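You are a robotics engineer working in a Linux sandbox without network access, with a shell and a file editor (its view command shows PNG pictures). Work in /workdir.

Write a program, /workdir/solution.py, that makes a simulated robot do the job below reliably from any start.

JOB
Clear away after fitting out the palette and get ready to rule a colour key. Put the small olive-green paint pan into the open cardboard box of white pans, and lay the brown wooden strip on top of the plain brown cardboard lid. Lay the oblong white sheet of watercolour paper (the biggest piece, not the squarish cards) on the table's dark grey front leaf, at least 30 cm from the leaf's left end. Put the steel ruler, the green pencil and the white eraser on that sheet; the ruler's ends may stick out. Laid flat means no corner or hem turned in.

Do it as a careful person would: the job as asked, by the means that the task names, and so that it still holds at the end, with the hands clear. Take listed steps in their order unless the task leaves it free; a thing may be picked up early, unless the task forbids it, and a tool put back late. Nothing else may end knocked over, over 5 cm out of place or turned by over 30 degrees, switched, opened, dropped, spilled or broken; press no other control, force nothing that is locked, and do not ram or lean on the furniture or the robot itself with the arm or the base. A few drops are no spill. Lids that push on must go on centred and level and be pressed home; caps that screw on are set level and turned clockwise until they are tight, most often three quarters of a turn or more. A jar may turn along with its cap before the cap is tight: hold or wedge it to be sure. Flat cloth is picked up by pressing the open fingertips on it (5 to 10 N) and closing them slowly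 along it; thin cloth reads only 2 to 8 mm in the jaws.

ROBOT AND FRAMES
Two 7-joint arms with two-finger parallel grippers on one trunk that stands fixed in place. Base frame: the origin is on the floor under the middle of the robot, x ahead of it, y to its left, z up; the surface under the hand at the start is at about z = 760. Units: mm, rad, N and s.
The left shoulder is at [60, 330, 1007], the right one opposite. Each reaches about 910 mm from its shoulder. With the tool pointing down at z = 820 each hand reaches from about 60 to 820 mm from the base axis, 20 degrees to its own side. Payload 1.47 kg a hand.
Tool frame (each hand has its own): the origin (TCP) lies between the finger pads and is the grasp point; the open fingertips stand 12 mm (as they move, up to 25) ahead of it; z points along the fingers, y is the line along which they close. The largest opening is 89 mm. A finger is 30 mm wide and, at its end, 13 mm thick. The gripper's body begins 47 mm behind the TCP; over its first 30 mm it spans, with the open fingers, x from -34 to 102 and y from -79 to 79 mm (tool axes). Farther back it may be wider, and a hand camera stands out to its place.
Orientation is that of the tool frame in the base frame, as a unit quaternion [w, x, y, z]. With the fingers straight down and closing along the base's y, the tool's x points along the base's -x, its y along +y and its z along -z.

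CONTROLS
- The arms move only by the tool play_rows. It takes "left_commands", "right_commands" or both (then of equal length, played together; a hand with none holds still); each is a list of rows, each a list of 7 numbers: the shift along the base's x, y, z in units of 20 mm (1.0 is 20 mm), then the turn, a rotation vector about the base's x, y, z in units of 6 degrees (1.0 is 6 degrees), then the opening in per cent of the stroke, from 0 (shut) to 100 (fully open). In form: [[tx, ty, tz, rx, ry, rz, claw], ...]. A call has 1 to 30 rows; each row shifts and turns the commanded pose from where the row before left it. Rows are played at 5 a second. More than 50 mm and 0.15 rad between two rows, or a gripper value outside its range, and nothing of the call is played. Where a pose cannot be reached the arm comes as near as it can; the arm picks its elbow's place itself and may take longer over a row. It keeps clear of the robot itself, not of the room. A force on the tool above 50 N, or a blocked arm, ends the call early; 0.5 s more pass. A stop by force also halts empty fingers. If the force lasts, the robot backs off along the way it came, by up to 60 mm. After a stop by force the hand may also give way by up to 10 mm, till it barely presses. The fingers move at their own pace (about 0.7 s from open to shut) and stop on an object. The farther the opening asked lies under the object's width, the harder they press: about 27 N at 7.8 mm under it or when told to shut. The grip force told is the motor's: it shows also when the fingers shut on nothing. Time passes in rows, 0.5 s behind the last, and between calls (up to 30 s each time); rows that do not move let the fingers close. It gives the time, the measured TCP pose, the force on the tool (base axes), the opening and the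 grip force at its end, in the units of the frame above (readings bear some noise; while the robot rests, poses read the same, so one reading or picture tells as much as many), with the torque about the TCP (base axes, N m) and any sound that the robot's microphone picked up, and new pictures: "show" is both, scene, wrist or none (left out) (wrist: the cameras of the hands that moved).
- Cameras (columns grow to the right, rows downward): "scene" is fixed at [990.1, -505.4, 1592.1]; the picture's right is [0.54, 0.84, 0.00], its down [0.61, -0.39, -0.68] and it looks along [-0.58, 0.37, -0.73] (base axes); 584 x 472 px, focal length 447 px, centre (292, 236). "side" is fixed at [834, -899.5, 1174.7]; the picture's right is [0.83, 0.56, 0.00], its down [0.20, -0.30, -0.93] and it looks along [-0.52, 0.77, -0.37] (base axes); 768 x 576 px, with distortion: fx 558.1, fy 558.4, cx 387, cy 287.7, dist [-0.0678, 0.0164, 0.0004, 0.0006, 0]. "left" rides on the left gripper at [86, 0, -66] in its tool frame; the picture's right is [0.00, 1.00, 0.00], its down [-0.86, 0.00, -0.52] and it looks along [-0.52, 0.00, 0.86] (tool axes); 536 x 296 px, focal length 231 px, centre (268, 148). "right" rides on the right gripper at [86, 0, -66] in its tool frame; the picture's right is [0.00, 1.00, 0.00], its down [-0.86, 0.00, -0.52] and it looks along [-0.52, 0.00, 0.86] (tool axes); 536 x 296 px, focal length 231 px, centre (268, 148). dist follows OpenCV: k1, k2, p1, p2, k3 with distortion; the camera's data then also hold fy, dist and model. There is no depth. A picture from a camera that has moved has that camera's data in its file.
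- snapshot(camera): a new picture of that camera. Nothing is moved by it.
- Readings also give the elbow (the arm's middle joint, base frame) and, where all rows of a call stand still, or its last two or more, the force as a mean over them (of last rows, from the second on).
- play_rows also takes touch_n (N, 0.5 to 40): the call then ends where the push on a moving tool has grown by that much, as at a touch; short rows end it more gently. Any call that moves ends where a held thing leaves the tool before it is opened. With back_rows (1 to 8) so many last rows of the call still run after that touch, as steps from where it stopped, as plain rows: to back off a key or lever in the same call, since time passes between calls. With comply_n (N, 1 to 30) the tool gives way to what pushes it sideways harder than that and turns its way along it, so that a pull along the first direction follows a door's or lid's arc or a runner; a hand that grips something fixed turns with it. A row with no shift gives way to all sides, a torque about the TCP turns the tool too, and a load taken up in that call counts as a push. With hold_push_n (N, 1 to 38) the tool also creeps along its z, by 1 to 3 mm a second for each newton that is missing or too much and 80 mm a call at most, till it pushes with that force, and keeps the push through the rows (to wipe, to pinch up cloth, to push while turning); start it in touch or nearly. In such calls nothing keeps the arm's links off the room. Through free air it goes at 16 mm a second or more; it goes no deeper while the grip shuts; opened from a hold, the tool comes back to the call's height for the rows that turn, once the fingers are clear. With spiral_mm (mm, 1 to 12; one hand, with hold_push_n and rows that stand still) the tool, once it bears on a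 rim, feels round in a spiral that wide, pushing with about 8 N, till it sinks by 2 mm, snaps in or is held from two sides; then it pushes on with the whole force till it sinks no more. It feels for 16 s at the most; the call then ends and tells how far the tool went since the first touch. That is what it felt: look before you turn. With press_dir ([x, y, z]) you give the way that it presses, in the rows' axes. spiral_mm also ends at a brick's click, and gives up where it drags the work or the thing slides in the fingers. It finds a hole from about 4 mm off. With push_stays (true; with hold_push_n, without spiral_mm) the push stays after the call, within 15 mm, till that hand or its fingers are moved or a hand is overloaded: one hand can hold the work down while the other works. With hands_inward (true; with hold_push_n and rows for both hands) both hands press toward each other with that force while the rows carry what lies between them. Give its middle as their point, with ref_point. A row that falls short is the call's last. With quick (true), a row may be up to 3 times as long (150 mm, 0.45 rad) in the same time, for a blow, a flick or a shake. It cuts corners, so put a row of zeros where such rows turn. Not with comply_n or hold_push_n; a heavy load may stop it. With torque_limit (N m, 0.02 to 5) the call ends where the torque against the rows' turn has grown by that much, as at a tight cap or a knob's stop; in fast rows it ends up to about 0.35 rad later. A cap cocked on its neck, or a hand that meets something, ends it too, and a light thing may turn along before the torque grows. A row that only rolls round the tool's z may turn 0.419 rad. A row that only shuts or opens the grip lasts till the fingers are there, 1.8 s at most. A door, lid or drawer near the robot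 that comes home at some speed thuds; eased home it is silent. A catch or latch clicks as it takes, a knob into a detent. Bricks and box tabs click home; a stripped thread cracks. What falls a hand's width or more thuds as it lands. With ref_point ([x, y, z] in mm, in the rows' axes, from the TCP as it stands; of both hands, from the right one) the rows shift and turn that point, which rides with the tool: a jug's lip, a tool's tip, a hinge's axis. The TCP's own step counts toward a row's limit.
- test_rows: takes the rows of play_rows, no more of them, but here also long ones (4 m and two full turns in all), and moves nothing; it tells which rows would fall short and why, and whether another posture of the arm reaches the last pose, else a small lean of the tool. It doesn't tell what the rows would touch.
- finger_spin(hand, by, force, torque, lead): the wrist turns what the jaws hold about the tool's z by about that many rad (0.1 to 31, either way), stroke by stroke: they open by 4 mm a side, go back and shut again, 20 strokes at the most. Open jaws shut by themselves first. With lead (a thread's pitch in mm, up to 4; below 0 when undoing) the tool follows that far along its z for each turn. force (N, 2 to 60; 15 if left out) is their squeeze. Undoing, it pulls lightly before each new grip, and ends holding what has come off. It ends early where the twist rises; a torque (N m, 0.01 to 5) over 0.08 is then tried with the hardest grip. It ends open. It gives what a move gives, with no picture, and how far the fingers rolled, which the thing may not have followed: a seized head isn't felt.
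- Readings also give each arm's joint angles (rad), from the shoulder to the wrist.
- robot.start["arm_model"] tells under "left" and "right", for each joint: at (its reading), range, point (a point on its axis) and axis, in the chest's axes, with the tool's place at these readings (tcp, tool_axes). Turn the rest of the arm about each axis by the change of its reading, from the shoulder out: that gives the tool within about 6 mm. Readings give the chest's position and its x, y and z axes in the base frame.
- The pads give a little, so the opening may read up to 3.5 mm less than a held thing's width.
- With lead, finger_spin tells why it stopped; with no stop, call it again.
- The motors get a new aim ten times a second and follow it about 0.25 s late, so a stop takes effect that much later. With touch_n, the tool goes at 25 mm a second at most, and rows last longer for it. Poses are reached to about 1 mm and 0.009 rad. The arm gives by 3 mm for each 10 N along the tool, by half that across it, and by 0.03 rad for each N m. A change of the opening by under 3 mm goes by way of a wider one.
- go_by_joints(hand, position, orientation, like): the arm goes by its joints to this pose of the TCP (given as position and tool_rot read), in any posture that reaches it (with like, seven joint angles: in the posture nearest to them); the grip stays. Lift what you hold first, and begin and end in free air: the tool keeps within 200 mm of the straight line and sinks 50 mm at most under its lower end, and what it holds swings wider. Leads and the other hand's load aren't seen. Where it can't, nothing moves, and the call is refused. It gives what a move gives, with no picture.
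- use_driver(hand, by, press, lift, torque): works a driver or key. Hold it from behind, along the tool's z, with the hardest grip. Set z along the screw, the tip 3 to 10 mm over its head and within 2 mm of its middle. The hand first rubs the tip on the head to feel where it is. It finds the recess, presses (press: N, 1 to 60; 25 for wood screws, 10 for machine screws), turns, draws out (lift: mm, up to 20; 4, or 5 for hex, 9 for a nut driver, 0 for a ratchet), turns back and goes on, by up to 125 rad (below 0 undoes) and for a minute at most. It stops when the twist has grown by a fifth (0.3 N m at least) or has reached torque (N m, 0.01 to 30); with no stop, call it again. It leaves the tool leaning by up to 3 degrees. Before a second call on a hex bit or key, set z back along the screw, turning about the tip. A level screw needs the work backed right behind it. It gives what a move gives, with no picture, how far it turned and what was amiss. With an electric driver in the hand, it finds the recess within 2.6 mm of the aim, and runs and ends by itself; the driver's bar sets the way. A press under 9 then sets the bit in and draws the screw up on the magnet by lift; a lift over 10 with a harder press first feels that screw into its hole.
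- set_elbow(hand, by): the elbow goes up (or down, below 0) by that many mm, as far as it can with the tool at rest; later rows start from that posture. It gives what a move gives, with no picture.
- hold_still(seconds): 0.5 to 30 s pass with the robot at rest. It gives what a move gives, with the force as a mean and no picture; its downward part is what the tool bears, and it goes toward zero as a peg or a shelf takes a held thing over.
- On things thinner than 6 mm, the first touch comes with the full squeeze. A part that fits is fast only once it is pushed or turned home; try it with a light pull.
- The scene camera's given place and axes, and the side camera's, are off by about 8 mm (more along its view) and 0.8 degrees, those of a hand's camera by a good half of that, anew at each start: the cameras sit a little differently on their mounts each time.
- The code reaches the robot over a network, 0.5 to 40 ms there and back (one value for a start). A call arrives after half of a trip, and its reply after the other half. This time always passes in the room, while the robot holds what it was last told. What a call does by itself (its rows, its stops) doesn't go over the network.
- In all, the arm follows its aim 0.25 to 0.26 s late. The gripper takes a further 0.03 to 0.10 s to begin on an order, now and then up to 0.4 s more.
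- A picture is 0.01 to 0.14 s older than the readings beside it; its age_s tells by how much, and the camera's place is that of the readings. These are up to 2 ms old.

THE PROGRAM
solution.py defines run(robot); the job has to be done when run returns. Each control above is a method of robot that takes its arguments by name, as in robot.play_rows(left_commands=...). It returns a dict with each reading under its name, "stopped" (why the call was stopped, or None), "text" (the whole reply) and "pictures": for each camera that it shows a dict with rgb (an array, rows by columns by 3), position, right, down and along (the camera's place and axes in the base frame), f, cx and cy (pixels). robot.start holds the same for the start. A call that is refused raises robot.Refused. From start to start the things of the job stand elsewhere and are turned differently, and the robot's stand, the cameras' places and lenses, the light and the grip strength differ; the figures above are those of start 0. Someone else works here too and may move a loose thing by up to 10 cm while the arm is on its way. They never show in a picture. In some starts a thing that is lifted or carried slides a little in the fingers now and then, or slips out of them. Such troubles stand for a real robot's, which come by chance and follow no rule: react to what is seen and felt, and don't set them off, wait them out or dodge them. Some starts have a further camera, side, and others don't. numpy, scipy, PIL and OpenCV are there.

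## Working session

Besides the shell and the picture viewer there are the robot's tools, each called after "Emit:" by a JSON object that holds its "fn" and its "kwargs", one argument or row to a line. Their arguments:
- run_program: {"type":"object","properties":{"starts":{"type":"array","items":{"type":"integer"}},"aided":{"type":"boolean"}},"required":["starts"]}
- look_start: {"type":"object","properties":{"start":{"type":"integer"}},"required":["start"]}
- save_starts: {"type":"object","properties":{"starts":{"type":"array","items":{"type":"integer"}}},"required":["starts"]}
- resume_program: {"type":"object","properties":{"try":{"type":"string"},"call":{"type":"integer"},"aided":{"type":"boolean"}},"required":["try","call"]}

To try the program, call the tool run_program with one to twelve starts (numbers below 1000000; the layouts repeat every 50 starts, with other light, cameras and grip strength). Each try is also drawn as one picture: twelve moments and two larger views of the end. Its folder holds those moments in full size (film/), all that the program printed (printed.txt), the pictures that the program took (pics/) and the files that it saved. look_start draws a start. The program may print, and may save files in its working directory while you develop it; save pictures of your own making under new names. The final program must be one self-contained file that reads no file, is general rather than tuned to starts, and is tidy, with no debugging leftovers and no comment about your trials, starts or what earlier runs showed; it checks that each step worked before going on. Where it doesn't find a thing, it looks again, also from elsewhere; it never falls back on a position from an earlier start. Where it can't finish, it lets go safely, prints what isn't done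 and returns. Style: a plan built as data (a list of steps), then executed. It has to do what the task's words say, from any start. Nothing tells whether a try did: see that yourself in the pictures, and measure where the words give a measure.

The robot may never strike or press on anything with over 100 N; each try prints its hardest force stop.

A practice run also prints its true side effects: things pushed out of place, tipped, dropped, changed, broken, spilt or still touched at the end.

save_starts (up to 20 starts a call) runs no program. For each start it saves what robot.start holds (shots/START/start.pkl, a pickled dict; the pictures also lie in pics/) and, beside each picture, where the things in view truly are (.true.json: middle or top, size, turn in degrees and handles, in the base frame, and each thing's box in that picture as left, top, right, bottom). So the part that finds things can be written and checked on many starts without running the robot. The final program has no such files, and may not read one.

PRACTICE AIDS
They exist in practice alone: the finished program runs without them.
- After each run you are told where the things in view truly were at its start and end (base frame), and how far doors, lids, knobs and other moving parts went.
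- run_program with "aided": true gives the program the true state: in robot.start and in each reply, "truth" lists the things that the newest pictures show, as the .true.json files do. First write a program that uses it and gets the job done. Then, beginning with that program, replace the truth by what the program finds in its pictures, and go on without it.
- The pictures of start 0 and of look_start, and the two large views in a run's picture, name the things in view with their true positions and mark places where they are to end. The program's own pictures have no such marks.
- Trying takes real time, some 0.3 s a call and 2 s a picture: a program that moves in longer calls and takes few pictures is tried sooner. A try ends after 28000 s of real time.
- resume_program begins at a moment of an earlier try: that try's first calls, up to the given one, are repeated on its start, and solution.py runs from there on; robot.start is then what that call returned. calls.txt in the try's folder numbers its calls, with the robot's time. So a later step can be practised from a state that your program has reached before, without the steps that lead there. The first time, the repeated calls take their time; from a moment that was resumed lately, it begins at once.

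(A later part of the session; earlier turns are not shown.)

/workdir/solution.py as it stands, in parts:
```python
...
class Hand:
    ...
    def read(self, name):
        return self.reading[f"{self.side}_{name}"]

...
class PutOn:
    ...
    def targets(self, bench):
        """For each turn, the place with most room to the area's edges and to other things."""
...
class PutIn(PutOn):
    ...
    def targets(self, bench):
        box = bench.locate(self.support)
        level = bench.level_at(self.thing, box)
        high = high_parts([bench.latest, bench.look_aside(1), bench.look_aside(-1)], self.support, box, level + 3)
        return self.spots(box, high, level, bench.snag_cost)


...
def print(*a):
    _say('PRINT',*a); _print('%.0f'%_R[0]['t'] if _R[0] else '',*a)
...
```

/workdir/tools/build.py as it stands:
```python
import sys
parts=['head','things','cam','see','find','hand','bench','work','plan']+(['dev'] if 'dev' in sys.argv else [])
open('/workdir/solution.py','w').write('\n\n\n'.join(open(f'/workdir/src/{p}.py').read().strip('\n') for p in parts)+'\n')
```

Emit:
{"fn": "run_program", "kwargs": {
  "starts": [166,167,168,170]
}}

```text
start 166: the program ran to its end; ended at 358 s after 218 calls; force stops 0; side effects: none; picture: runs/032_start166/film.png
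truly, at the start (base frame, mm): full pan middle [401.0, -297.0, 765.0], turned -45.0 degrees; cardboard box middle [749.0, -355.0, 779.0], turned -142.0 degrees; wooden strip middle [787.0, -181.0, 767.0], turned 154.0 degrees; cardboard box lid middle [703.0, -48.0, 772.0], turned 6.0 degrees; watercolour paper sheet middle [795.0, 200.0, 760.0]; table front leaf top [491.0, -150.0, 760.0], turned -90.0 degrees; steel ruler middle [651.0, 219.0, 761.0], turned 86.0 degrees; pencil middle [518.0, -44.0, 764.0], turned -151.0 degrees; eraser middle [572.0, 311.0, 766.0], turned 44.0 degrees; half pan middle [696.0, -341.0, 779.0], turned -52.0 degrees; full pan middle [707.0, -349.0, 789.0], turned -50.0 degrees; half pan middle [711.0, -328.0, 779.0], turned -52.0 degrees; full pan middle [700.0, -349.0, 769.0], turned -143.0 degrees; full pan middle [735.0, -314.0, 789.0], turned -51.0 degrees; full pan middle [732.0, -313.0, 779.0], turned -52.0 degrees; full pan middle [719.0, -334.0, 769.0], turned -144.0 degrees
truly, at the end (base frame, mm): full pan middle [747.0, -370.0, 789.0], turned -52.0 degrees; cardboard box middle [749.0, -355.0, 779.0], turned -142.0 degrees; wooden strip middle [703.0, -46.0, 787.0], turned -123.0 degrees; cardboard box lid middle [703.0, -48.0, 772.0], turned 6.0 degrees; watercolour paper sheet middle [503.0, 204.0, 760.0]; table front leaf top [491.0, -150.0, 760.0], turned -90.0 degrees; steel ruler middle [487.0, 200.0, 762.0], turned 106.0 degrees; pencil middle [457.0, 193.0, 764.0], turned 106.0 degrees; eraser middle [530.0, 212.0, 766.0], turned -75.0 degrees; sponge middle [706.0, 477.0, 776.0]; half pan middle [696.0, -341.0, 779.0], turned -52.0 degrees; full pan middle [707.0, -349.0, 789.0], turned -50.0 degrees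; full pan middle [700.0, -349.0, 769.0], turned -143.0 degrees; full pan middle [718.0, -355.0, 779.0], turned -142.0 degrees; full pan middle [722.0, -377.0, 769.0], turned -143.0 degrees; half pan middle [711.0, -328.0, 779.0], turned -52.0 degrees
truly, parts that move: kitchen scale tare button slides from 0 (shut) to 2 (open) mm: -0 at the start, -0 to -0 on the way, -0 at the end; paper tin lid turns from 0 (shut) to 150 (open) degrees: -0 at the start, -0 to -0 on the way, -0 at the end
247 pencil on the sheet: the pencil is no longer where it was seen
358 All done.

start 167: the program ran to its end; ended at 337 s after 200 calls; force stops 0; side effects: none; picture: runs/032_start167/film.png
truly, at the start (base frame, mm): full pan middle [436.0, -18.0, 765.0], turned 61.0 degrees; cardboard box middle [587.0, -218.0, 779.0], turned -111.0 degrees; wooden strip middle [585.0, -50.0, 767.0], turned -90.0 degrees; cardboard box lid middle [676.0, -46.0, 772.0], turned -162.0 degrees; watercolour paper sheet middle [695.0, 250.0, 760.0]; table front leaf top [391.0, -100.0, 760.0], turned -90.0 degrees; steel ruler middle [536.0, 212.0, 762.0], turned 95.0 degrees; pencil middle [362.0, 292.0, 764.0], turned 127.0 degrees; eraser middle [421.0, 47.0, 766.0], turned -13.0 degrees; full pan middle [553.0, -190.0, 789.0], turned -19.0 degrees; full pan middle [550.0, -192.0, 779.0], turned -20.0 degrees; half pan middle [573.0, -191.0, 789.0], turned -108.0 degrees; half pan middle [540.0, -215.0, 779.0], turned -20.0 degrees; full pan middle [547.0, -235.0, 789.0], turned -18.0 degrees; half pan middle [535.0, -233.0, 779.0], turned -20.0 degrees; full pan middle [597.0, -188.0, 789.0], turned -18.0 degrees
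truly, at the end (base frame, mm): full pan middle [597.0, -232.0, 789.0], turned 162.0 degrees; cardboard box middle [587.0, -218.0, 779.0], turned -111.0 degrees; wooden strip middle [676.0, -45.0, 787.0], turned -112.0 degrees; cardboard box lid middle [676.0, -46.0, 772.0], turned -162.0 degrees; watercolour paper sheet middle [392.0, 275.0, 760.0]; table front leaf top [391.0, -100.0, 760.0], turned -90.0 degrees; steel ruler middle [380.0, 272.0, 762.0], turned 90.0 degrees; pencil middle [349.0, 277.0, 764.0], turned 90.0 degrees; eraser middle [423.0, 275.0, 766.0], turned -90.0 degrees; sponge middle [606.0, 527.0, 776.0]; full pan middle [547.0, -235.0, 789.0], turned -18.0 degrees; half pan middle [535.0, -233.0, 779.0], turned -20.0 degrees; kitchen scale middle [650.0, 650.0, 769.0], turned -90.0 degrees; full pan middle [561.0, -234.0, 779.0], turned -110.0 degrees; full pan middle [575.0, -251.0, 769.0], turned -112.0 degrees; half pan middle [540.0, -215.0, 779.0], turned -20.0 degrees
truly, parts that move: kitchen scale tare button slides from 0 (shut) to 2 (open) mm: -0 at the start, -0 to -0 on the way, -0 at the end; mixing flap turns from 0 (shut) to 184 (open) degrees: 184 at the start, 184 to 184 on the way, 184 at the end; paper tin lid turns from 0 (shut) to 150 (open) degrees: -0 at the start, -0 to -0 on the way, -0 at the end
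337 All done.

start 168: the program ran to its end; ended at 404 s after 240 calls; force stops 0; side effects: none; picture: runs/032_start168/film.png
truly, at the start (base frame, mm): full pan middle [498.0, -159.0, 765.0], turned 2.0 degrees; cardboard box middle [804.0, -273.0, 779.0], turned 115.0 degrees; wooden strip middle [672.0, -284.0, 767.0], turned -87.0 degrees; cardboard box lid middle [784.0, -115.0, 772.0], turned -168.0 degrees; watercolour paper sheet middle [795.0, 200.0, 760.0]; table front leaf top [491.0, -150.0, 760.0], turned -90.0 degrees; steel ruler middle [664.0, 241.0, 761.0], turned -75.0 degrees; pencil middle [548.0, 373.0, 764.0], turned -63.0 degrees; eraser middle [457.0, 191.0, 766.0], turned -139.0 degrees
truly, at the end (base frame, mm): full pan middle [779.0, -268.0, 789.0], turned -65.0 degrees; cardboard box middle [804.0, -273.0, 779.0], turned 115.0 degrees; wooden strip middle [783.0, -116.0, 787.0], turned -118.0 degrees; cardboard box lid middle [784.0, -115.0, 772.0], turned -168.0 degrees; watercolour paper sheet middle [492.0, 200.0, 760.0]; table front leaf top [491.0, -150.0, 760.0], turned -90.0 degrees; steel ruler middle [476.0, 200.0, 762.0], turned -91.0 degrees; pencil middle [443.0, 198.0, 764.0], turned -90.0 degrees; eraser middle [520.0, 202.0, 766.0], turned 90.0 degrees; sponge middle [706.0, 477.0, 776.0]
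truly, parts that move: kitchen scale tare button slides from 0 (shut) to 2 (open) mm: -0 at the start, -0 to -0 on the way, -0 at the end; paper tin lid turns from 0 (shut) to 150 (open) degrees: -0 at the start, -0 to -0 on the way, -0 at the end
152 sheet on the front leaf: the ruler slipped out of the fingers
404 All done.

start 170: the program ran to its end; ended at 421 s after 249 calls; force stops 0; side effects: none; picture: runs/032_start170/film.png
truly, at the start (base frame, mm): full pan middle [351.0, -167.0, 765.0], turned 93.0 degrees; cardboard box middle [646.0, -315.0, 779.0], turned 129.0 degrees; wooden strip middle [612.0, -222.0, 767.0], turned 180.0 degrees; cardboard box lid middle [615.0, -94.0, 772.0], turned 72.0 degrees; watercolour paper sheet middle [695.0, 200.0, 760.0]; table front leaf top [391.0, -150.0, 760.0], turned -90.0 degrees; steel ruler middle [560.0, 200.0, 761.0], turned -90.0 degrees; pencil middle [394.0, 265.0, 764.0], turned 122.0 degrees; eraser middle [330.0, 10.0, 766.0], turned 145.0 degrees; full pan middle [597.0, -310.0, 769.0], turned 130.0 degrees; full pan middle [619.0, -303.0, 779.0], turned 129.0 degrees; full pan middle [652.0, -272.0, 789.0], turned -139.0 degrees; full pan middle [645.0, -284.0, 779.0], turned 129.0 degrees; full pan middle [632.0, -323.0, 779.0], turned 129.0 degrees; full pan middle [612.0, -328.0, 769.0], turned 131.0 degrees; full pan middle [659.0, -305.0, 779.0], turned 130.0 degrees
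truly, at the end (base frame, mm): full pan middle [626.0, -312.0, 789.0], turned 39.0 degrees; cardboard box middle [646.0, -315.0, 779.0], turned 129.0 degrees; wooden strip middle [615.0, -93.0, 787.0], turned -167.0 degrees; cardboard box lid middle [615.0, -94.0, 772.0], turned 72.0 degrees; watercolour paper sheet middle [392.0, 224.0, 760.0]; table front leaf top [391.0, -150.0, 760.0], turned -90.0 degrees; steel ruler middle [405.0, 224.0, 762.0], turned -89.0 degrees; pencil middle [436.0, 225.0, 764.0], turned 91.0 degrees; eraser middle [358.0, 212.0, 766.0], turned 94.0 degrees; sponge middle [606.0, 477.0, 776.0]; full pan middle [597.0, -310.0, 769.0], turned 130.0 degrees; full pan middle [644.0, -364.0, 779.0], turned 129.0 degrees; full pan middle [626.0, -346.0, 769.0], turned 131.0 degrees; full pan middle [612.0, -328.0, 769.0], turned 131.0 degrees; kitchen scale middle [650.0, 600.0, 769.0], turned -90.0 degrees; half pan middle [652.0, -353.0, 789.0], turned -148.0 degrees
truly, parts that move: kitchen scale tare button slides from 0 (shut) to 2 (open) mm: -0 at the start, -0 to -0 on the way, -0 at the end; paper tin lid turns from 0 (shut) to 150 (open) degrees: -0 at the start, -0 to -0 on the way, -0 at the end
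149 sheet on the front leaf: the ruler slipped out of the fingers
182 sheet on the front leaf: the pencil slipped out of the fingers
350 eraser on the sheet: the eraser slipped out of the fingers
421 All done.
```

```bash
cd /workdir; python3 tools/build.py; cp solution.py exp/final_candidate_2.py; awk 'length>120{print FILENAME": "FNR}' solution.py; python3 -m pyflakes solution.py 2>&1 | head; python3 -c "
import ast,re
s=open('solution.py').read(); ast.parse(s); print(len(s.splitlines()),'lines')
print([w for w in ('open(','pickle','truth','_say','debug','trial','start 0') if w in s])
t=ast.parse(s); names=[n.name for n in ast.walk(t) if isinstance(n,(ast.FunctionDef,ast.ClassDef))]+[x.id for n in t.body if isinstance(n,ast.Assign) for x in ast.walk(n.targets[0]) if isinstance(x,ast.Name)]
print('unused:',[n for n in names if len(re.findall(r'\b'+n+r'\b',s))<2])"; grep -n "open(" solution.py
```

```text
python3.13: No module named pyflakes
1224 lines
['open(']
unused: []
1188:    def first_open():
1195:        while (step := first_open()) is not None:
1203:                if step is not first_open():
```

Emit:
{"fn": "run_program", "kwargs": {
  "starts": [40,41,42,43,44,45,46,47,48,49]
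}}

```text
start 40: the program ran to its end; ended at 374 s after 219 calls; force stops 0; side effects: none; picture: runs/033_start40/film.png
truly, at the start (base frame, mm): full pan middle [463.0, -416.0, 765.0], turned 4.0 degrees; cardboard box middle [745.0, -220.0, 779.0], turned -83.0 degrees; wooden strip middle [629.0, -11.0, 767.0], turned 111.0 degrees; cardboard box lid middle [736.0, -89.0, 772.0], turned 94.0 degrees; watercolour paper sheet middle [745.0, 250.0, 760.0]; table front leaf top [441.0, -100.0, 760.0], turned -90.0 degrees; steel ruler middle [632.0, 237.0, 761.0], turned -97.0 degrees; pencil middle [389.0, 85.0, 764.0], turned -13.0 degrees; eraser middle [402.0, 180.0, 766.0], turned 32.0 degrees
truly, at the end (base frame, mm): full pan middle [766.0, -234.0, 789.0], turned 97.0 degrees; cardboard box middle [745.0, -220.0, 779.0], turned -83.0 degrees; wooden strip middle [737.0, -89.0, 787.0], turned 44.0 degrees; cardboard box lid middle [736.0, -89.0, 772.0], turned 94.0 degrees; watercolour paper sheet middle [443.0, 299.0, 760.0]; table front leaf top [441.0, -100.0, 760.0], turned -90.0 degrees; steel ruler middle [444.0, 300.0, 762.0], turned -87.0 degrees; pencil middle [485.0, 301.0, 764.0], turned -87.0 degrees; eraser middle [408.0, 297.0, 766.0], turned -87.0 degrees; sponge middle [656.0, 527.0, 776.0]; kitchen scale middle [700.0, 650.0, 769.0], turned -90.0 degrees
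truly, parts that move: kitchen scale tare button slides from 0 (shut) to 2 (open) mm: -0 at the start, -0 to -0 on the way, -0 at the end; mixing flap turns from 0 (shut) to 184 (open) degrees: 184 at the start, 184 to 184 on the way, 184 at the end; paper tin lid turns from 0 (shut) to 150 (open) degrees: -0 at the start, -0 to -0 on the way, -0 at the end
wooden strip on the cardboard lid: the fingers met something beside the wooden strip
All done.

start 41: the program ran to its end; ended at 353 s after 208 calls; force stops 0; side effects: none; picture: runs/033_start41/film.png
truly, at the start (base frame, mm): full pan middle [580.0, -35.0, 765.0], turned -151.0 degrees; cardboard box middle [774.0, -217.0, 779.0], turned -124.0 degrees; wooden strip middle [668.0, -42.0, 767.0], turned -124.0 degrees; cardboard box lid middle [790.0, -30.0, 772.0], turned -90.0 degrees; watercolour paper sheet middle [795.0, 250.0, 760.0]; table front leaf top [491.0, -100.0, 760.0], turned -90.0 degrees; steel ruler middle [631.0, 225.0, 761.0], turned -90.0 degrees; pencil middle [482.0, 72.0, 764.0], turned -20.0 degrees; eraser middle [434.0, 363.0, 766.0], turned -130.0 degrees
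truly, at the end (base frame, mm): full pan middle [778.0, -237.0, 789.0], turned 147.0 degrees; cardboard box middle [774.0, -217.0, 779.0], turned -124.0 degrees; wooden strip middle [791.0, -30.0, 787.0], turned -149.0 degrees; cardboard box lid middle [790.0, -30.0, 772.0], turned -90.0 degrees; watercolour paper sheet middle [493.0, 299.0, 760.0]; table front leaf top [491.0, -100.0, 760.0], turned -90.0 degrees; steel ruler middle [493.0, 300.0, 762.0], turned -89.0 degrees; pencil middle [453.0, 298.0, 764.0], turned -89.0 degrees; eraser middle [531.0, 300.0, 766.0], turned -89.0 degrees; sponge middle [706.0, 527.0, 776.0]
truly, parts that move: kitchen scale tare button slides from 0 (shut) to 2 (open) mm: -0 at the start, -0 to -0 on the way, -0 at the end; paper tin lid turns from 0 (shut) to 150 (open) degrees: -0 at the start, -0 to -0 on the way, -0 at the end
All done.

start 42: the program ran to its end; ended at 392 s after 239 calls; force stops 0; side effects: none; picture: runs/033_start42/film.png
truly, at the start (base frame, mm): full pan middle [409.0, -349.0, 765.0], turned -109.0 degrees; cardboard box middle [703.0, -420.0, 779.0], turned -155.0 degrees; wooden strip middle [635.0, -100.0, 767.0], turned -90.0 degrees; cardboard box lid middle [734.0, -113.0, 772.0], turned 160.0 degrees; watercolour paper sheet middle [745.0, 200.0, 760.0]; table front leaf top [441.0, -150.0, 760.0], turned -90.0 degrees; steel ruler middle [649.0, 365.0, 761.0], turned 176.0 degrees; pencil middle [523.0, 54.0, 765.0], turned 156.0 degrees; eraser middle [420.0, 298.0, 766.0], turned -155.0 degrees; full pan middle [663.0, -404.0, 789.0], turned -63.0 degrees; half pan middle [672.0, -385.0, 779.0], turned -65.0 degrees; full pan middle [656.0, -403.0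, 769.0], turned -156.0 degrees; full pan middle [698.0, -376.0, 789.0], turned -64.0 degrees; full pan middle [673.0, -413.0, 779.0], turned -155.0 degrees; full pan middle [695.0, -375.0, 779.0], turned -65.0 degrees; half pan middle [712.0, -391.0, 789.0], turned -153.0 degrees
truly, at the end (base frame, mm): full pan middle [695.0, -433.0, 789.0], turned -66.0 degrees; cardboard box middle [703.0, -420.0, 779.0], turned -155.0 degrees; wooden strip middle [735.0, -113.0, 787.0], turned -149.0 degrees; cardboard box lid middle [734.0, -113.0, 772.0], turned 160.0 degrees; watercolour paper sheet middle [444.0, 198.0, 760.0]; table front leaf top [441.0, -150.0, 760.0], turned -90.0 degrees; steel ruler middle [443.0, 196.0, 762.0], turned 85.0 degrees; pencil middle [405.0, 201.0, 764.0], turned 87.0 degrees; eraser middle [479.0, 170.0, 766.0], turned -93.0 degrees; kitchen scale tare button middle [614.0, 545.0, 779.0], slid to -0.0 (shut 0.0, open 2.0); sponge middle [656.0, 477.0, 776.0]; full pan middle [663.0, -404.0, 789.0], turned -63.0 degrees; full pan middle [656.0, -403.0, 769.0], turned -156.0 degrees; full pan middle [673.0, -413.0, 779.0], turned -155.0 degrees; full pan middle [672.0, -435.0, 769.0], turned -156.0 degrees; full pan middle [685.0, -443.0, 779.0], turned -155.0 degrees
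truly, parts that move: kitchen scale tare button slides from 0 (shut) to 2 (open) mm: -0 at the start, -0 to -0 on the way, -0 at the end; paper tin lid turns from 0 (shut) to 150 (open) degrees: -0 at the start, -0 to -0 on the way, -0 at the end
wooden strip on the cardboard lid: the fingers missed the wooden strip
All done.

start 43: the program ran to its end; ended at 381 s after 231 calls; force stops 0; side effects: none; picture: runs/033_start43/film.png
truly, at the start (base frame, mm): full pan middle [443.0, -236.0, 765.0], turned 124.0 degrees; cardboard box middle [714.0, -300.0, 779.0], turned 93.0 degrees; wooden strip middle [626.0, -146.0, 767.0], turned -113.0 degrees; cardboard box lid middle [744.0, -97.0, 772.0], turned -172.0 degrees; watercolour paper sheet middle [745.0, 150.0, 760.0]; table front leaf top [441.0, -200.0, 760.0], turned -90.0 degrees; steel ruler middle [610.0, 150.0, 761.0], turned -90.0 degrees; pencil middle [377.0, 50.0, 764.0], turned 116.0 degrees; eraser middle [536.0, -38.0, 766.0], turned -53.0 degrees; full pan middle [677.0, -268.0, 769.0], turned 94.0 degrees; full pan middle [678.0, -291.0, 769.0], turned 95.0 degrees; full pan middle [680.0, -313.0, 769.0], turned 95.0 degrees; full pan middle [684.0, -339.0, 779.0], turned 93.0 degrees; half pan middle [696.0, -334.0, 789.0], turned 177.0 degrees; full pan middle [697.0, -299.0, 779.0], turned 93.0 degrees; full pan middle [699.0, -275.0, 779.0], turned 93.0 degrees
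truly, at the end (base frame, mm): full pan middle [697.0, -281.0, 788.0], turned -177.0 degrees; cardboard box middle [714.0, -300.0, 779.0], turned 93.0 degrees; wooden strip middle [743.0, -97.0, 787.0], turned -123.0 degrees; cardboard box lid middle [744.0, -97.0, 772.0], turned -172.0 degrees; watercolour paper sheet middle [441.0, 223.0, 760.0]; table front leaf top [441.0, -200.0, 760.0], turned -90.0 degrees; steel ruler middle [439.0, 222.0, 762.0], turned -90.0 degrees; pencil middle [404.0, 224.0, 764.0], turned 90.0 degrees; eraser middle [476.0, 222.0, 766.0], turned -90.0 degrees; sponge middle [656.0, 427.0, 776.0]; kitchen scale middle [700.0, 550.0, 769.0], turned -90.0 degrees; full pan middle [684.0, -339.0, 779.0], turned 93.0 degrees; half pan middle [696.0, -334.0, 789.0], turned 177.0 degrees; full pan middle [680.0, -313.0, 769.0], turned 95.0 degrees; full pan middle [698.0, -318.0, 779.0], turned 93.0 degrees; full pan middle [714.0, -337.0, 779.0], turned 93.0 degrees
truly, parts that move: kitchen scale tare button slides from 0 (shut) to 2 (open) mm: -0 at the start, -0 to -0 on the way, -0 at the end; paper tin lid turns from 0 (shut) to 150 (open) degrees: -0 at the start, -0 to -0 on the way, -0 at the end
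olive pan in the box of pans: the fingers missed the olive pan
All done.

start 44: the program ran to its end; ended at 494 s after 285 calls; force stops 0; side effects: none; picture: runs/033_start44/film.png
truly, at the start (base frame, mm): full pan middle [542.0, -161.0, 765.0], turned -37.0 degrees; cardboard box middle [743.0, -319.0, 779.0], turned -103.0 degrees; wooden strip middle [690.0, -14.0, 767.0], turned 112.0 degrees; cardboard box lid middle [790.0, -30.0, 772.0], turned -90.0 degrees; watercolour paper sheet middle [795.0, 250.0, 760.0]; table front leaf top [491.0, -100.0, 760.0], turned -90.0 degrees; steel ruler middle [653.0, 218.0, 762.0], turned -93.0 degrees; pencil middle [492.0, 485.0, 764.0], turned 103.0 degrees; eraser middle [570.0, 64.0, 766.0], turned 122.0 degrees
truly, at the end (base frame, mm): full pan middle [760.0, -339.0, 789.0], turned -104.0 degrees; cardboard box middle [743.0, -319.0, 779.0], turned -103.0 degrees; wooden strip middle [790.0, -31.0, 787.0], turned 148.0 degrees; cardboard box lid middle [790.0, -30.0, 772.0], turned -90.0 degrees; watercolour paper sheet middle [491.0, 299.0, 760.0]; table front leaf top [491.0, -100.0, 760.0], turned -90.0 degrees; steel ruler middle [490.0, 299.0, 762.0], turned -90.0 degrees; pencil middle [453.0, 301.0, 764.0], turned 90.0 degrees; eraser middle [527.0, 300.0, 766.0], turned 90.0 degrees; kitchen scale tare button middle [664.0, 595.0, 779.0], slid to -0.0 (shut 0.0, open 2.0); sponge middle [706.0, 527.0, 776.0]; full pan middle [706.0, -341.0, 789.0], turned -11.0 degrees; full pan middle [701.0, -345.0, 769.0], turned -104.0 degrees; half pan middle [696.0, -322.0, 779.0], turned -13.0 degrees; full pan middle [719.0, -338.0, 779.0], turned -103.0 degrees; full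 pan middle [706.0, -321.0, 769.0], turned -105.0 degrees
truly, parts that move: kitchen scale tare button slides from 0 (shut) to 2 (open) mm: -0 at the start, -0 to -0 on the way, -0 at the end; paper tin lid turns from 0 (shut) to 150 (open) degrees: -0 at the start, -0 to -0 on the way, -0 at the end
wooden strip on the cardboard lid: the wooden strip slipped out of the fingers
sheet on the front leaf: the ruler slipped out of the fingers
sheet on the front leaf: the pencil slipped out of the fingers
sheet on the front leaf: the pencil slipped out of the fingers
All done.

start 45: the program ran to its end; ended at 383 s after 237 calls; force stops 0; side effects: none; picture: runs/033_start45/film.png
truly, at the start (base frame, mm): full pan middle [484.0, -182.0, 765.0], turned -97.0 degrees; cardboard box middle [752.0, -410.0, 779.0], turned 50.0 degrees; wooden strip middle [701.0, -93.0, 767.0], turned -85.0 degrees; cardboard box lid middle [785.0, -240.0, 772.0], turned -161.0 degrees; watercolour paper sheet middle [795.0, 150.0, 760.0]; table front leaf top [491.0, -200.0, 760.0], turned -90.0 degrees; steel ruler middle [675.0, 182.0, 761.0], turned -94.0 degrees; pencil middle [457.0, -35.0, 764.0], turned 107.0 degrees; eraser middle [396.0, 354.0, 766.0], turned -50.0 degrees
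truly, at the end (base frame, mm): full pan middle [750.0, -385.0, 789.0], turned -41.0 degrees; cardboard box middle [752.0, -410.0, 779.0], turned 50.0 degrees; wooden strip middle [787.0, -241.0, 787.0], turned 149.0 degrees; cardboard box lid middle [785.0, -240.0, 772.0], turned -161.0 degrees; watercolour paper sheet middle [492.0, 199.0, 760.0]; table front leaf top [491.0, -200.0, 760.0], turned -90.0 degrees; steel ruler middle [490.0, 199.0, 762.0], turned -93.0 degrees; pencil middle [451.0, 202.0, 764.0], turned 89.0 degrees; eraser middle [529.0, 172.0, 766.0], turned -91.0 degrees; kitchen scale tare button middle [664.0, 495.0, 779.0], slid to -0.0 (shut 0.0, open 2.0); full pan middle [704.0, -418.0, 779.0], turned 50.0 degrees; half pan middle [716.0, -423.0, 789.0], turned 133.0 degrees; sponge middle [706.0, 427.0, 776.0]; full pan middle [703.0, -413.0, 769.0], turned 53.0 degrees; full pan middle [733.0, -435.0, 789.0], turned 142.0 degrees; full pan middle [718.0, -396.0, 769.0], turned 52.0 degrees
truly, parts that move: kitchen scale tare button slides from 0 (shut) to 2 (open) mm: -0 at the start, -0 to -0 on the way, -0 at the end; paper tin lid turns from 0 (shut) to 150 (open) degrees: -0 at the start, -0 to -0 on the way, -0 at the end
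olive pan in the box of pans: the olive pan slipped out of the fingers
ruler on the sheet: the ruler slipped out of the fingers
All done.

start 46: the program ran to its end; ended at 363 s after 212 calls; force stops 0; side effects: none; picture: runs/033_start46/film.png
truly, at the start (base frame, mm): full pan middle [566.0, -302.0, 765.0], turned 178.0 degrees; cardboard box middle [675.0, -351.0, 779.0], turned -37.0 degrees; wooden strip middle [680.0, -223.0, 767.0], turned -20.0 degrees; cardboard box lid middle [729.0, -67.0, 772.0], turned -5.0 degrees; watercolour paper sheet middle [745.0, 200.0, 760.0]; table front leaf top [441.0, -150.0, 760.0], turned -90.0 degrees; steel ruler middle [611.0, 175.0, 761.0], turned -103.0 degrees; pencil middle [552.0, 382.0, 764.0], turned 8.0 degrees; eraser middle [455.0, 32.0, 766.0], turned 180.0 degrees; half pan middle [660.0, -316.0, 789.0], turned 46.0 degrees; full pan middle [649.0, -333.0, 789.0], turned 55.0 degrees; full pan middle [646.0, -328.0, 779.0], turned -37.0 degrees; half pan middle [645.0, -356.0, 789.0], turned -35.0 degrees; full pan middle [665.0, -303.0, 779.0], turned -37.0 degrees; full pan middle [639.0, -376.0, 789.0], turned 54.0 degrees; full pan middle [626.0, -360.0, 769.0], turned -36.0 degrees
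truly, at the end (base frame, mm): full pan middle [698.0, -346.0, 789.0], turned -127.0 degrees; cardboard box middle [675.0, -351.0, 779.0], turned -37.0 degrees; wooden strip middle [729.0, -67.0, 787.0], turned 45.0 degrees; cardboard box lid middle [729.0, -67.0, 772.0], turned -5.0 degrees; watercolour paper sheet middle [441.0, 249.0, 760.0]; table front leaf top [441.0, -150.0, 760.0], turned -90.0 degrees; steel ruler middle [440.0, 250.0, 762.0], turned -90.0 degrees; pencil middle [477.0, 247.0, 764.0], turned -90.0 degrees; eraser middle [401.0, 248.0, 766.0], turned 90.0 degrees; sponge middle [656.0, 477.0, 776.0]; full pan middle [639.0, -376.0, 789.0], turned 54.0 degrees; full pan middle [626.0, -360.0, 769.0], turned -36.0 degrees; half pan middle [645.0, -356.0, 789.0], turned -35.0 degrees; half pan middle [658.0, -395.0, 779.0], turned 53.0 degrees; full pan middle [649.0, -334.0, 789.0], turned 55.0 degrees; full pan middle [680.0, -394.0, 789.0], turned 55.0 degrees
truly, parts that move: kitchen scale tare button slides from 0 (shut) to 2 (open) mm: -0 at the start, -0 to -0 on the way, -0 at the end; paper tin lid turns from 0 (shut) to 150 (open) degrees: -0 at the start, -0 to -0 on the way, -0 at the end
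All done.

start 47: the program ran to its end; ended at 417 s after 253 calls; force stops 0; side effects: none; picture: runs/033_start47/film.png
truly, at the start (base frame, mm): full pan middle [571.0, -177.0, 765.0], turned 76.0 degrees; cardboard box middle [647.0, -320.0, 779.0], turned 180.0 degrees; wooden strip middle [635.0, -100.0, 767.0], turned -90.0 degrees; cardboard box lid middle [740.0, -80.0, 772.0], turned -90.0 degrees; watercolour paper sheet middle [745.0, 200.0, 760.0]; table front leaf top [441.0, -150.0, 760.0], turned -90.0 degrees; steel ruler middle [610.0, 200.0, 761.0], turned -90.0 degrees; pencil middle [371.0, 179.0, 764.0], turned -72.0 degrees; eraser middle [452.0, 305.0, 766.0], turned 99.0 degrees; half pan middle [615.0, -276.0, 779.0], turned -90.0 degrees; full pan middle [618.0, -289.0, 789.0], turned -88.0 degrees; half pan middle [634.0, -275.0, 779.0], turned -90.0 degrees; full pan middle [623.0, -301.0, 779.0], turned -180.0 degrees; full pan middle [661.0, -279.0, 789.0], turned -89.0 degrees; full pan middle [621.0, -333.0, 779.0], turned -180.0 degrees; full pan middle [648.0, -304.0, 779.0], turned -179.0 degrees
truly, at the end (base frame, mm): full pan middle [634.0, -330.0, 789.0], turned 90.0 degrees; cardboard box middle [647.0, -320.0, 779.0], turned 180.0 degrees; wooden strip middle [739.0, -81.0, 787.0], turned -140.0 degrees; cardboard box lid middle [740.0, -80.0, 772.0], turned -90.0 degrees; watercolour paper sheet middle [442.0, 199.0, 760.0]; table front leaf top [441.0, -150.0, 760.0], turned -90.0 degrees; steel ruler middle [440.0, 200.0, 762.0], turned -91.0 degrees; pencil middle [404.0, 199.0, 764.0], turned -91.0 degrees; eraser middle [477.0, 197.0, 766.0], turned 89.0 degrees; sponge middle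 [656.0, 477.0, 776.0]; full pan middle [612.0, -355.0, 769.0], turned -179.0 degrees; full pan middle [621.0, -333.0, 779.0], turned -180.0 degrees; full pan middle [636.0, -355.0, 769.0], turned -179.0 degrees; full pan middle [644.0, -337.0, 779.0], turned -180.0 degrees; full pan middle [618.0, -289.0, 789.0], turned -88.0 degrees; full pan middle [623.0, -301.0, 779.0], turned -180.0 degrees
truly, parts that move: kitchen scale tare button slides from 0 (shut) to 2 (open) mm: -0 at the start, -0 to -0 on the way, -0 at the end; paper tin lid turns from 0 (shut) to 150 (open) degrees: -0 at the start, -0 to -0 on the way, -0 at the end
ruler on the sheet: the ruler slipped out of the fingers
eraser on the sheet: the eraser slipped out of the fingers
All done.

start 48: the program ran to its end; ended at 331 s after 185 calls; force stops 0; side effects: none; picture: runs/033_start48/film.png
truly, at the start (base frame, mm): full pan middle [344.0, -109.0, 765.0], turned -9.0 degrees; cardboard box middle [713.0, -236.0, 779.0], turned -90.0 degrees; wooden strip middle [610.0, -196.0, 767.0], turned 110.0 degrees; cardboard box lid middle [710.0, -109.0, 772.0], turned 178.0 degrees; watercolour paper sheet middle [745.0, 200.0, 760.0]; table front leaf top [441.0, -150.0, 760.0], turned -90.0 degrees; steel ruler middle [639.0, 403.0, 761.0], turned 178.0 degrees; pencil middle [430.0, 9.0, 764.0], turned 1.0 degrees; eraser middle [421.0, 342.0, 766.0], turned 75.0 degrees; full pan middle [671.0, -222.0, 789.0], turned 2.0 degrees; full pan middle [669.0, -225.0, 779.0], turned 1.0 degrees; half pan middle [668.0, -250.0, 779.0], turned 1.0 degrees; half pan middle [670.0, -269.0, 779.0], turned 1.0 degrees; full pan middle [682.0, -266.0, 789.0], turned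 3.0 degrees; half pan middle [691.0, -216.0, 789.0], turned -88.0 degrees; full pan middle [676.0, -203.0, 769.0], turned -89.0 degrees
truly, at the end (base frame, mm): full pan middle [728.0, -252.0, 789.0], turned 1.0 degrees; cardboard box middle [713.0, -236.0, 779.0], turned -90.0 degrees; wooden strip middle [710.0, -109.0, 787.0], turned 48.0 degrees; cardboard box lid middle [710.0, -109.0, 772.0], turned 178.0 degrees; watercolour paper sheet middle [442.0, 224.0, 760.0]; table front leaf top [441.0, -150.0, 760.0], turned -90.0 degrees; steel ruler middle [442.0, 222.0, 762.0], turned 89.0 degrees; pencil middle [477.0, 221.0, 764.0], turned -91.0 degrees; eraser middle [402.0, 249.0, 766.0], turned 90.0 degrees; kitchen scale tare button middle [614.0, 545.0, 779.0], slid to -0.0 (shut 0.0, open 2.0); sponge middle [656.0, 477.0, 776.0]; kitchen scale middle [700.0, 600.0, 769.0], turned -90.0 degrees; half pan middle [670.0, -269.0, 779.0], turned 1.0 degrees; full pan middle [682.0, -266.0, 789.0], turned 3.0 degrees; half pan middle [668.0, -250.0, 779.0], turned 1.0 degrees
truly, parts that move: kitchen scale tare button slides from 0 (shut) to 2 (open) mm: -0 at the start, -0 to -0 on the way, -0 at the end; mixing flap turns from 0 (shut) to 184 (open) degrees: 184 at the start, 184 to 184 on the way, 184 at the end; paper tin lid turns from 0 (shut) to 150 (open) degrees: -0 at the start, -0 to -0 on the way, -0 at the end
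All done.

start 49: the program ran to its end; ended at 528 s after 307 calls; force stops 0; side effects: none; picture: runs/033_start49/film.png
truly, at the start (base frame, mm): full pan middle [550.0, -228.0, 765.0], turned 56.0 degrees; cardboard box middle [697.0, -367.0, 779.0], turned 165.0 degrees; wooden strip middle [657.0, -103.0, 767.0], turned 95.0 degrees; cardboard box lid middle [790.0, -80.0, 772.0], turned -90.0 degrees; watercolour paper sheet middle [795.0, 200.0, 760.0]; table front leaf top [491.0, -150.0, 760.0], turned -90.0 degrees; steel ruler middle [646.0, 236.0, 761.0], turned -65.0 degrees; pencil middle [449.0, 171.0, 764.0], turned -97.0 degrees; eraser middle [518.0, 425.0, 766.0], turned -8.0 degrees; half pan middle [677.0, -317.0, 779.0], turned -105.0 degrees; full pan middle [677.0, -329.0, 789.0], turned -103.0 degrees; full pan middle [679.0, -343.0, 779.0], turned 165.0 degrees; half pan middle [696.0, -320.0, 779.0], turned -105.0 degrees; full pan middle [663.0, -358.0, 769.0], turned 164.0 degrees; full pan middle [668.0, -373.0, 779.0], turned 165.0 degrees; full pan middle [654.0, -392.0, 769.0], turned 166.0 degrees
truly, at the end (base frame, mm): full pan middle [681.0, -371.0, 789.0], turned 75.0 degrees; cardboard box middle [697.0, -367.0, 779.0], turned 165.0 degrees; wooden strip middle [790.0, -80.0, 787.0], turned 31.0 degrees; cardboard box lid middle [790.0, -80.0, 772.0], turned -90.0 degrees; watercolour paper sheet middle [491.0, 200.0, 760.0]; table front leaf top [491.0, -150.0, 760.0], turned -90.0 degrees; steel ruler middle [492.0, 198.0, 762.0], turned -90.0 degrees; pencil middle [531.0, 199.0, 764.0], turned -90.0 degrees; eraser middle [454.0, 200.0, 766.0], turned -91.0 degrees; kitchen scale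 tare button middle [664.0, 545.0, 779.0], slid to -0.0 (shut 0.0, open 2.0); full pan middle [654.0, -392.0, 769.0], turned 166.0 degrees; full pan middle [668.0, -373.0, 779.0], turned 165.0 degrees; full pan middle [677.0, -398.0, 769.0], turned 166.0 degrees; full pan middle [663.0, -358.0, 769.0], turned 164.0 degrees; sponge middle [706.0, 477.0, 776.0]; full pan middle [690.0, -382.0, 779.0], turned 165.0 degrees
truly, parts that move: kitchen scale tare button slides from 0 (shut) to 2 (open) mm: -0 at the start, -0 to -0 on the way, -0 at the end; paper tin lid turns from 0 (shut) to 150 (open) degrees: -0 at the start, -0 to -0 on the way, -0 at the end
eraser on the sheet: the eraser slipped out of the fingers
eraser on the sheet: the fingers missed the eraser
eraser on the sheet: the eraser slipped out of the fingers
All done.
```

```bash
cd /workdir; ls runs | tail -15; ls runs/033_start40; cmp solution.py exp/final_candidate_2.py && echo same; for s in 40 41 42 43 44 45 46 47 48 49; do echo "== $s"; cat runs/033_start$s/printed.txt; done
```

```text
031_start164
032_start166
032_start167
032_start168
032_start170
033_start40
033_start41
033_start42
033_start43
033_start44
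033_start45
033_start46
033_start47
033_start48
033_start49
calls.txt
film
film.png
pics
printed.txt
solution.py
same
== 40
wooden strip on the cardboard lid: the fingers met something beside the wooden strip
All done.
== 41
All done.
== 42
wooden strip on the cardboard lid: the fingers missed the wooden strip
All done.
== 43
olive pan in the box of pans: the fingers missed the olive pan
All done.
== 44
wooden strip on the cardboard lid: the wooden strip slipped out of the fingers
sheet on the front leaf: the ruler slipped out of the fingers
sheet on the front leaf: the pencil slipped out of the fingers
sheet on the front leaf: the pencil slipped out of the fingers
All done.
== 45
olive pan in the box of pans: the olive pan slipped out of the fingers
ruler on the sheet: the ruler slipped out of the fingers
All done.
== 46
All done.
== 47
ruler on the sheet: the ruler slipped out of the fingers
eraser on the sheet: the eraser slipped out of the fingers
All done.
== 48
All done.
== 49
eraser on the sheet: the eraser slipped out of the fingers
eraser on the sheet: the fingers missed the eraser
eraser on the sheet: the eraser slipped out of the fingers
All done.
```

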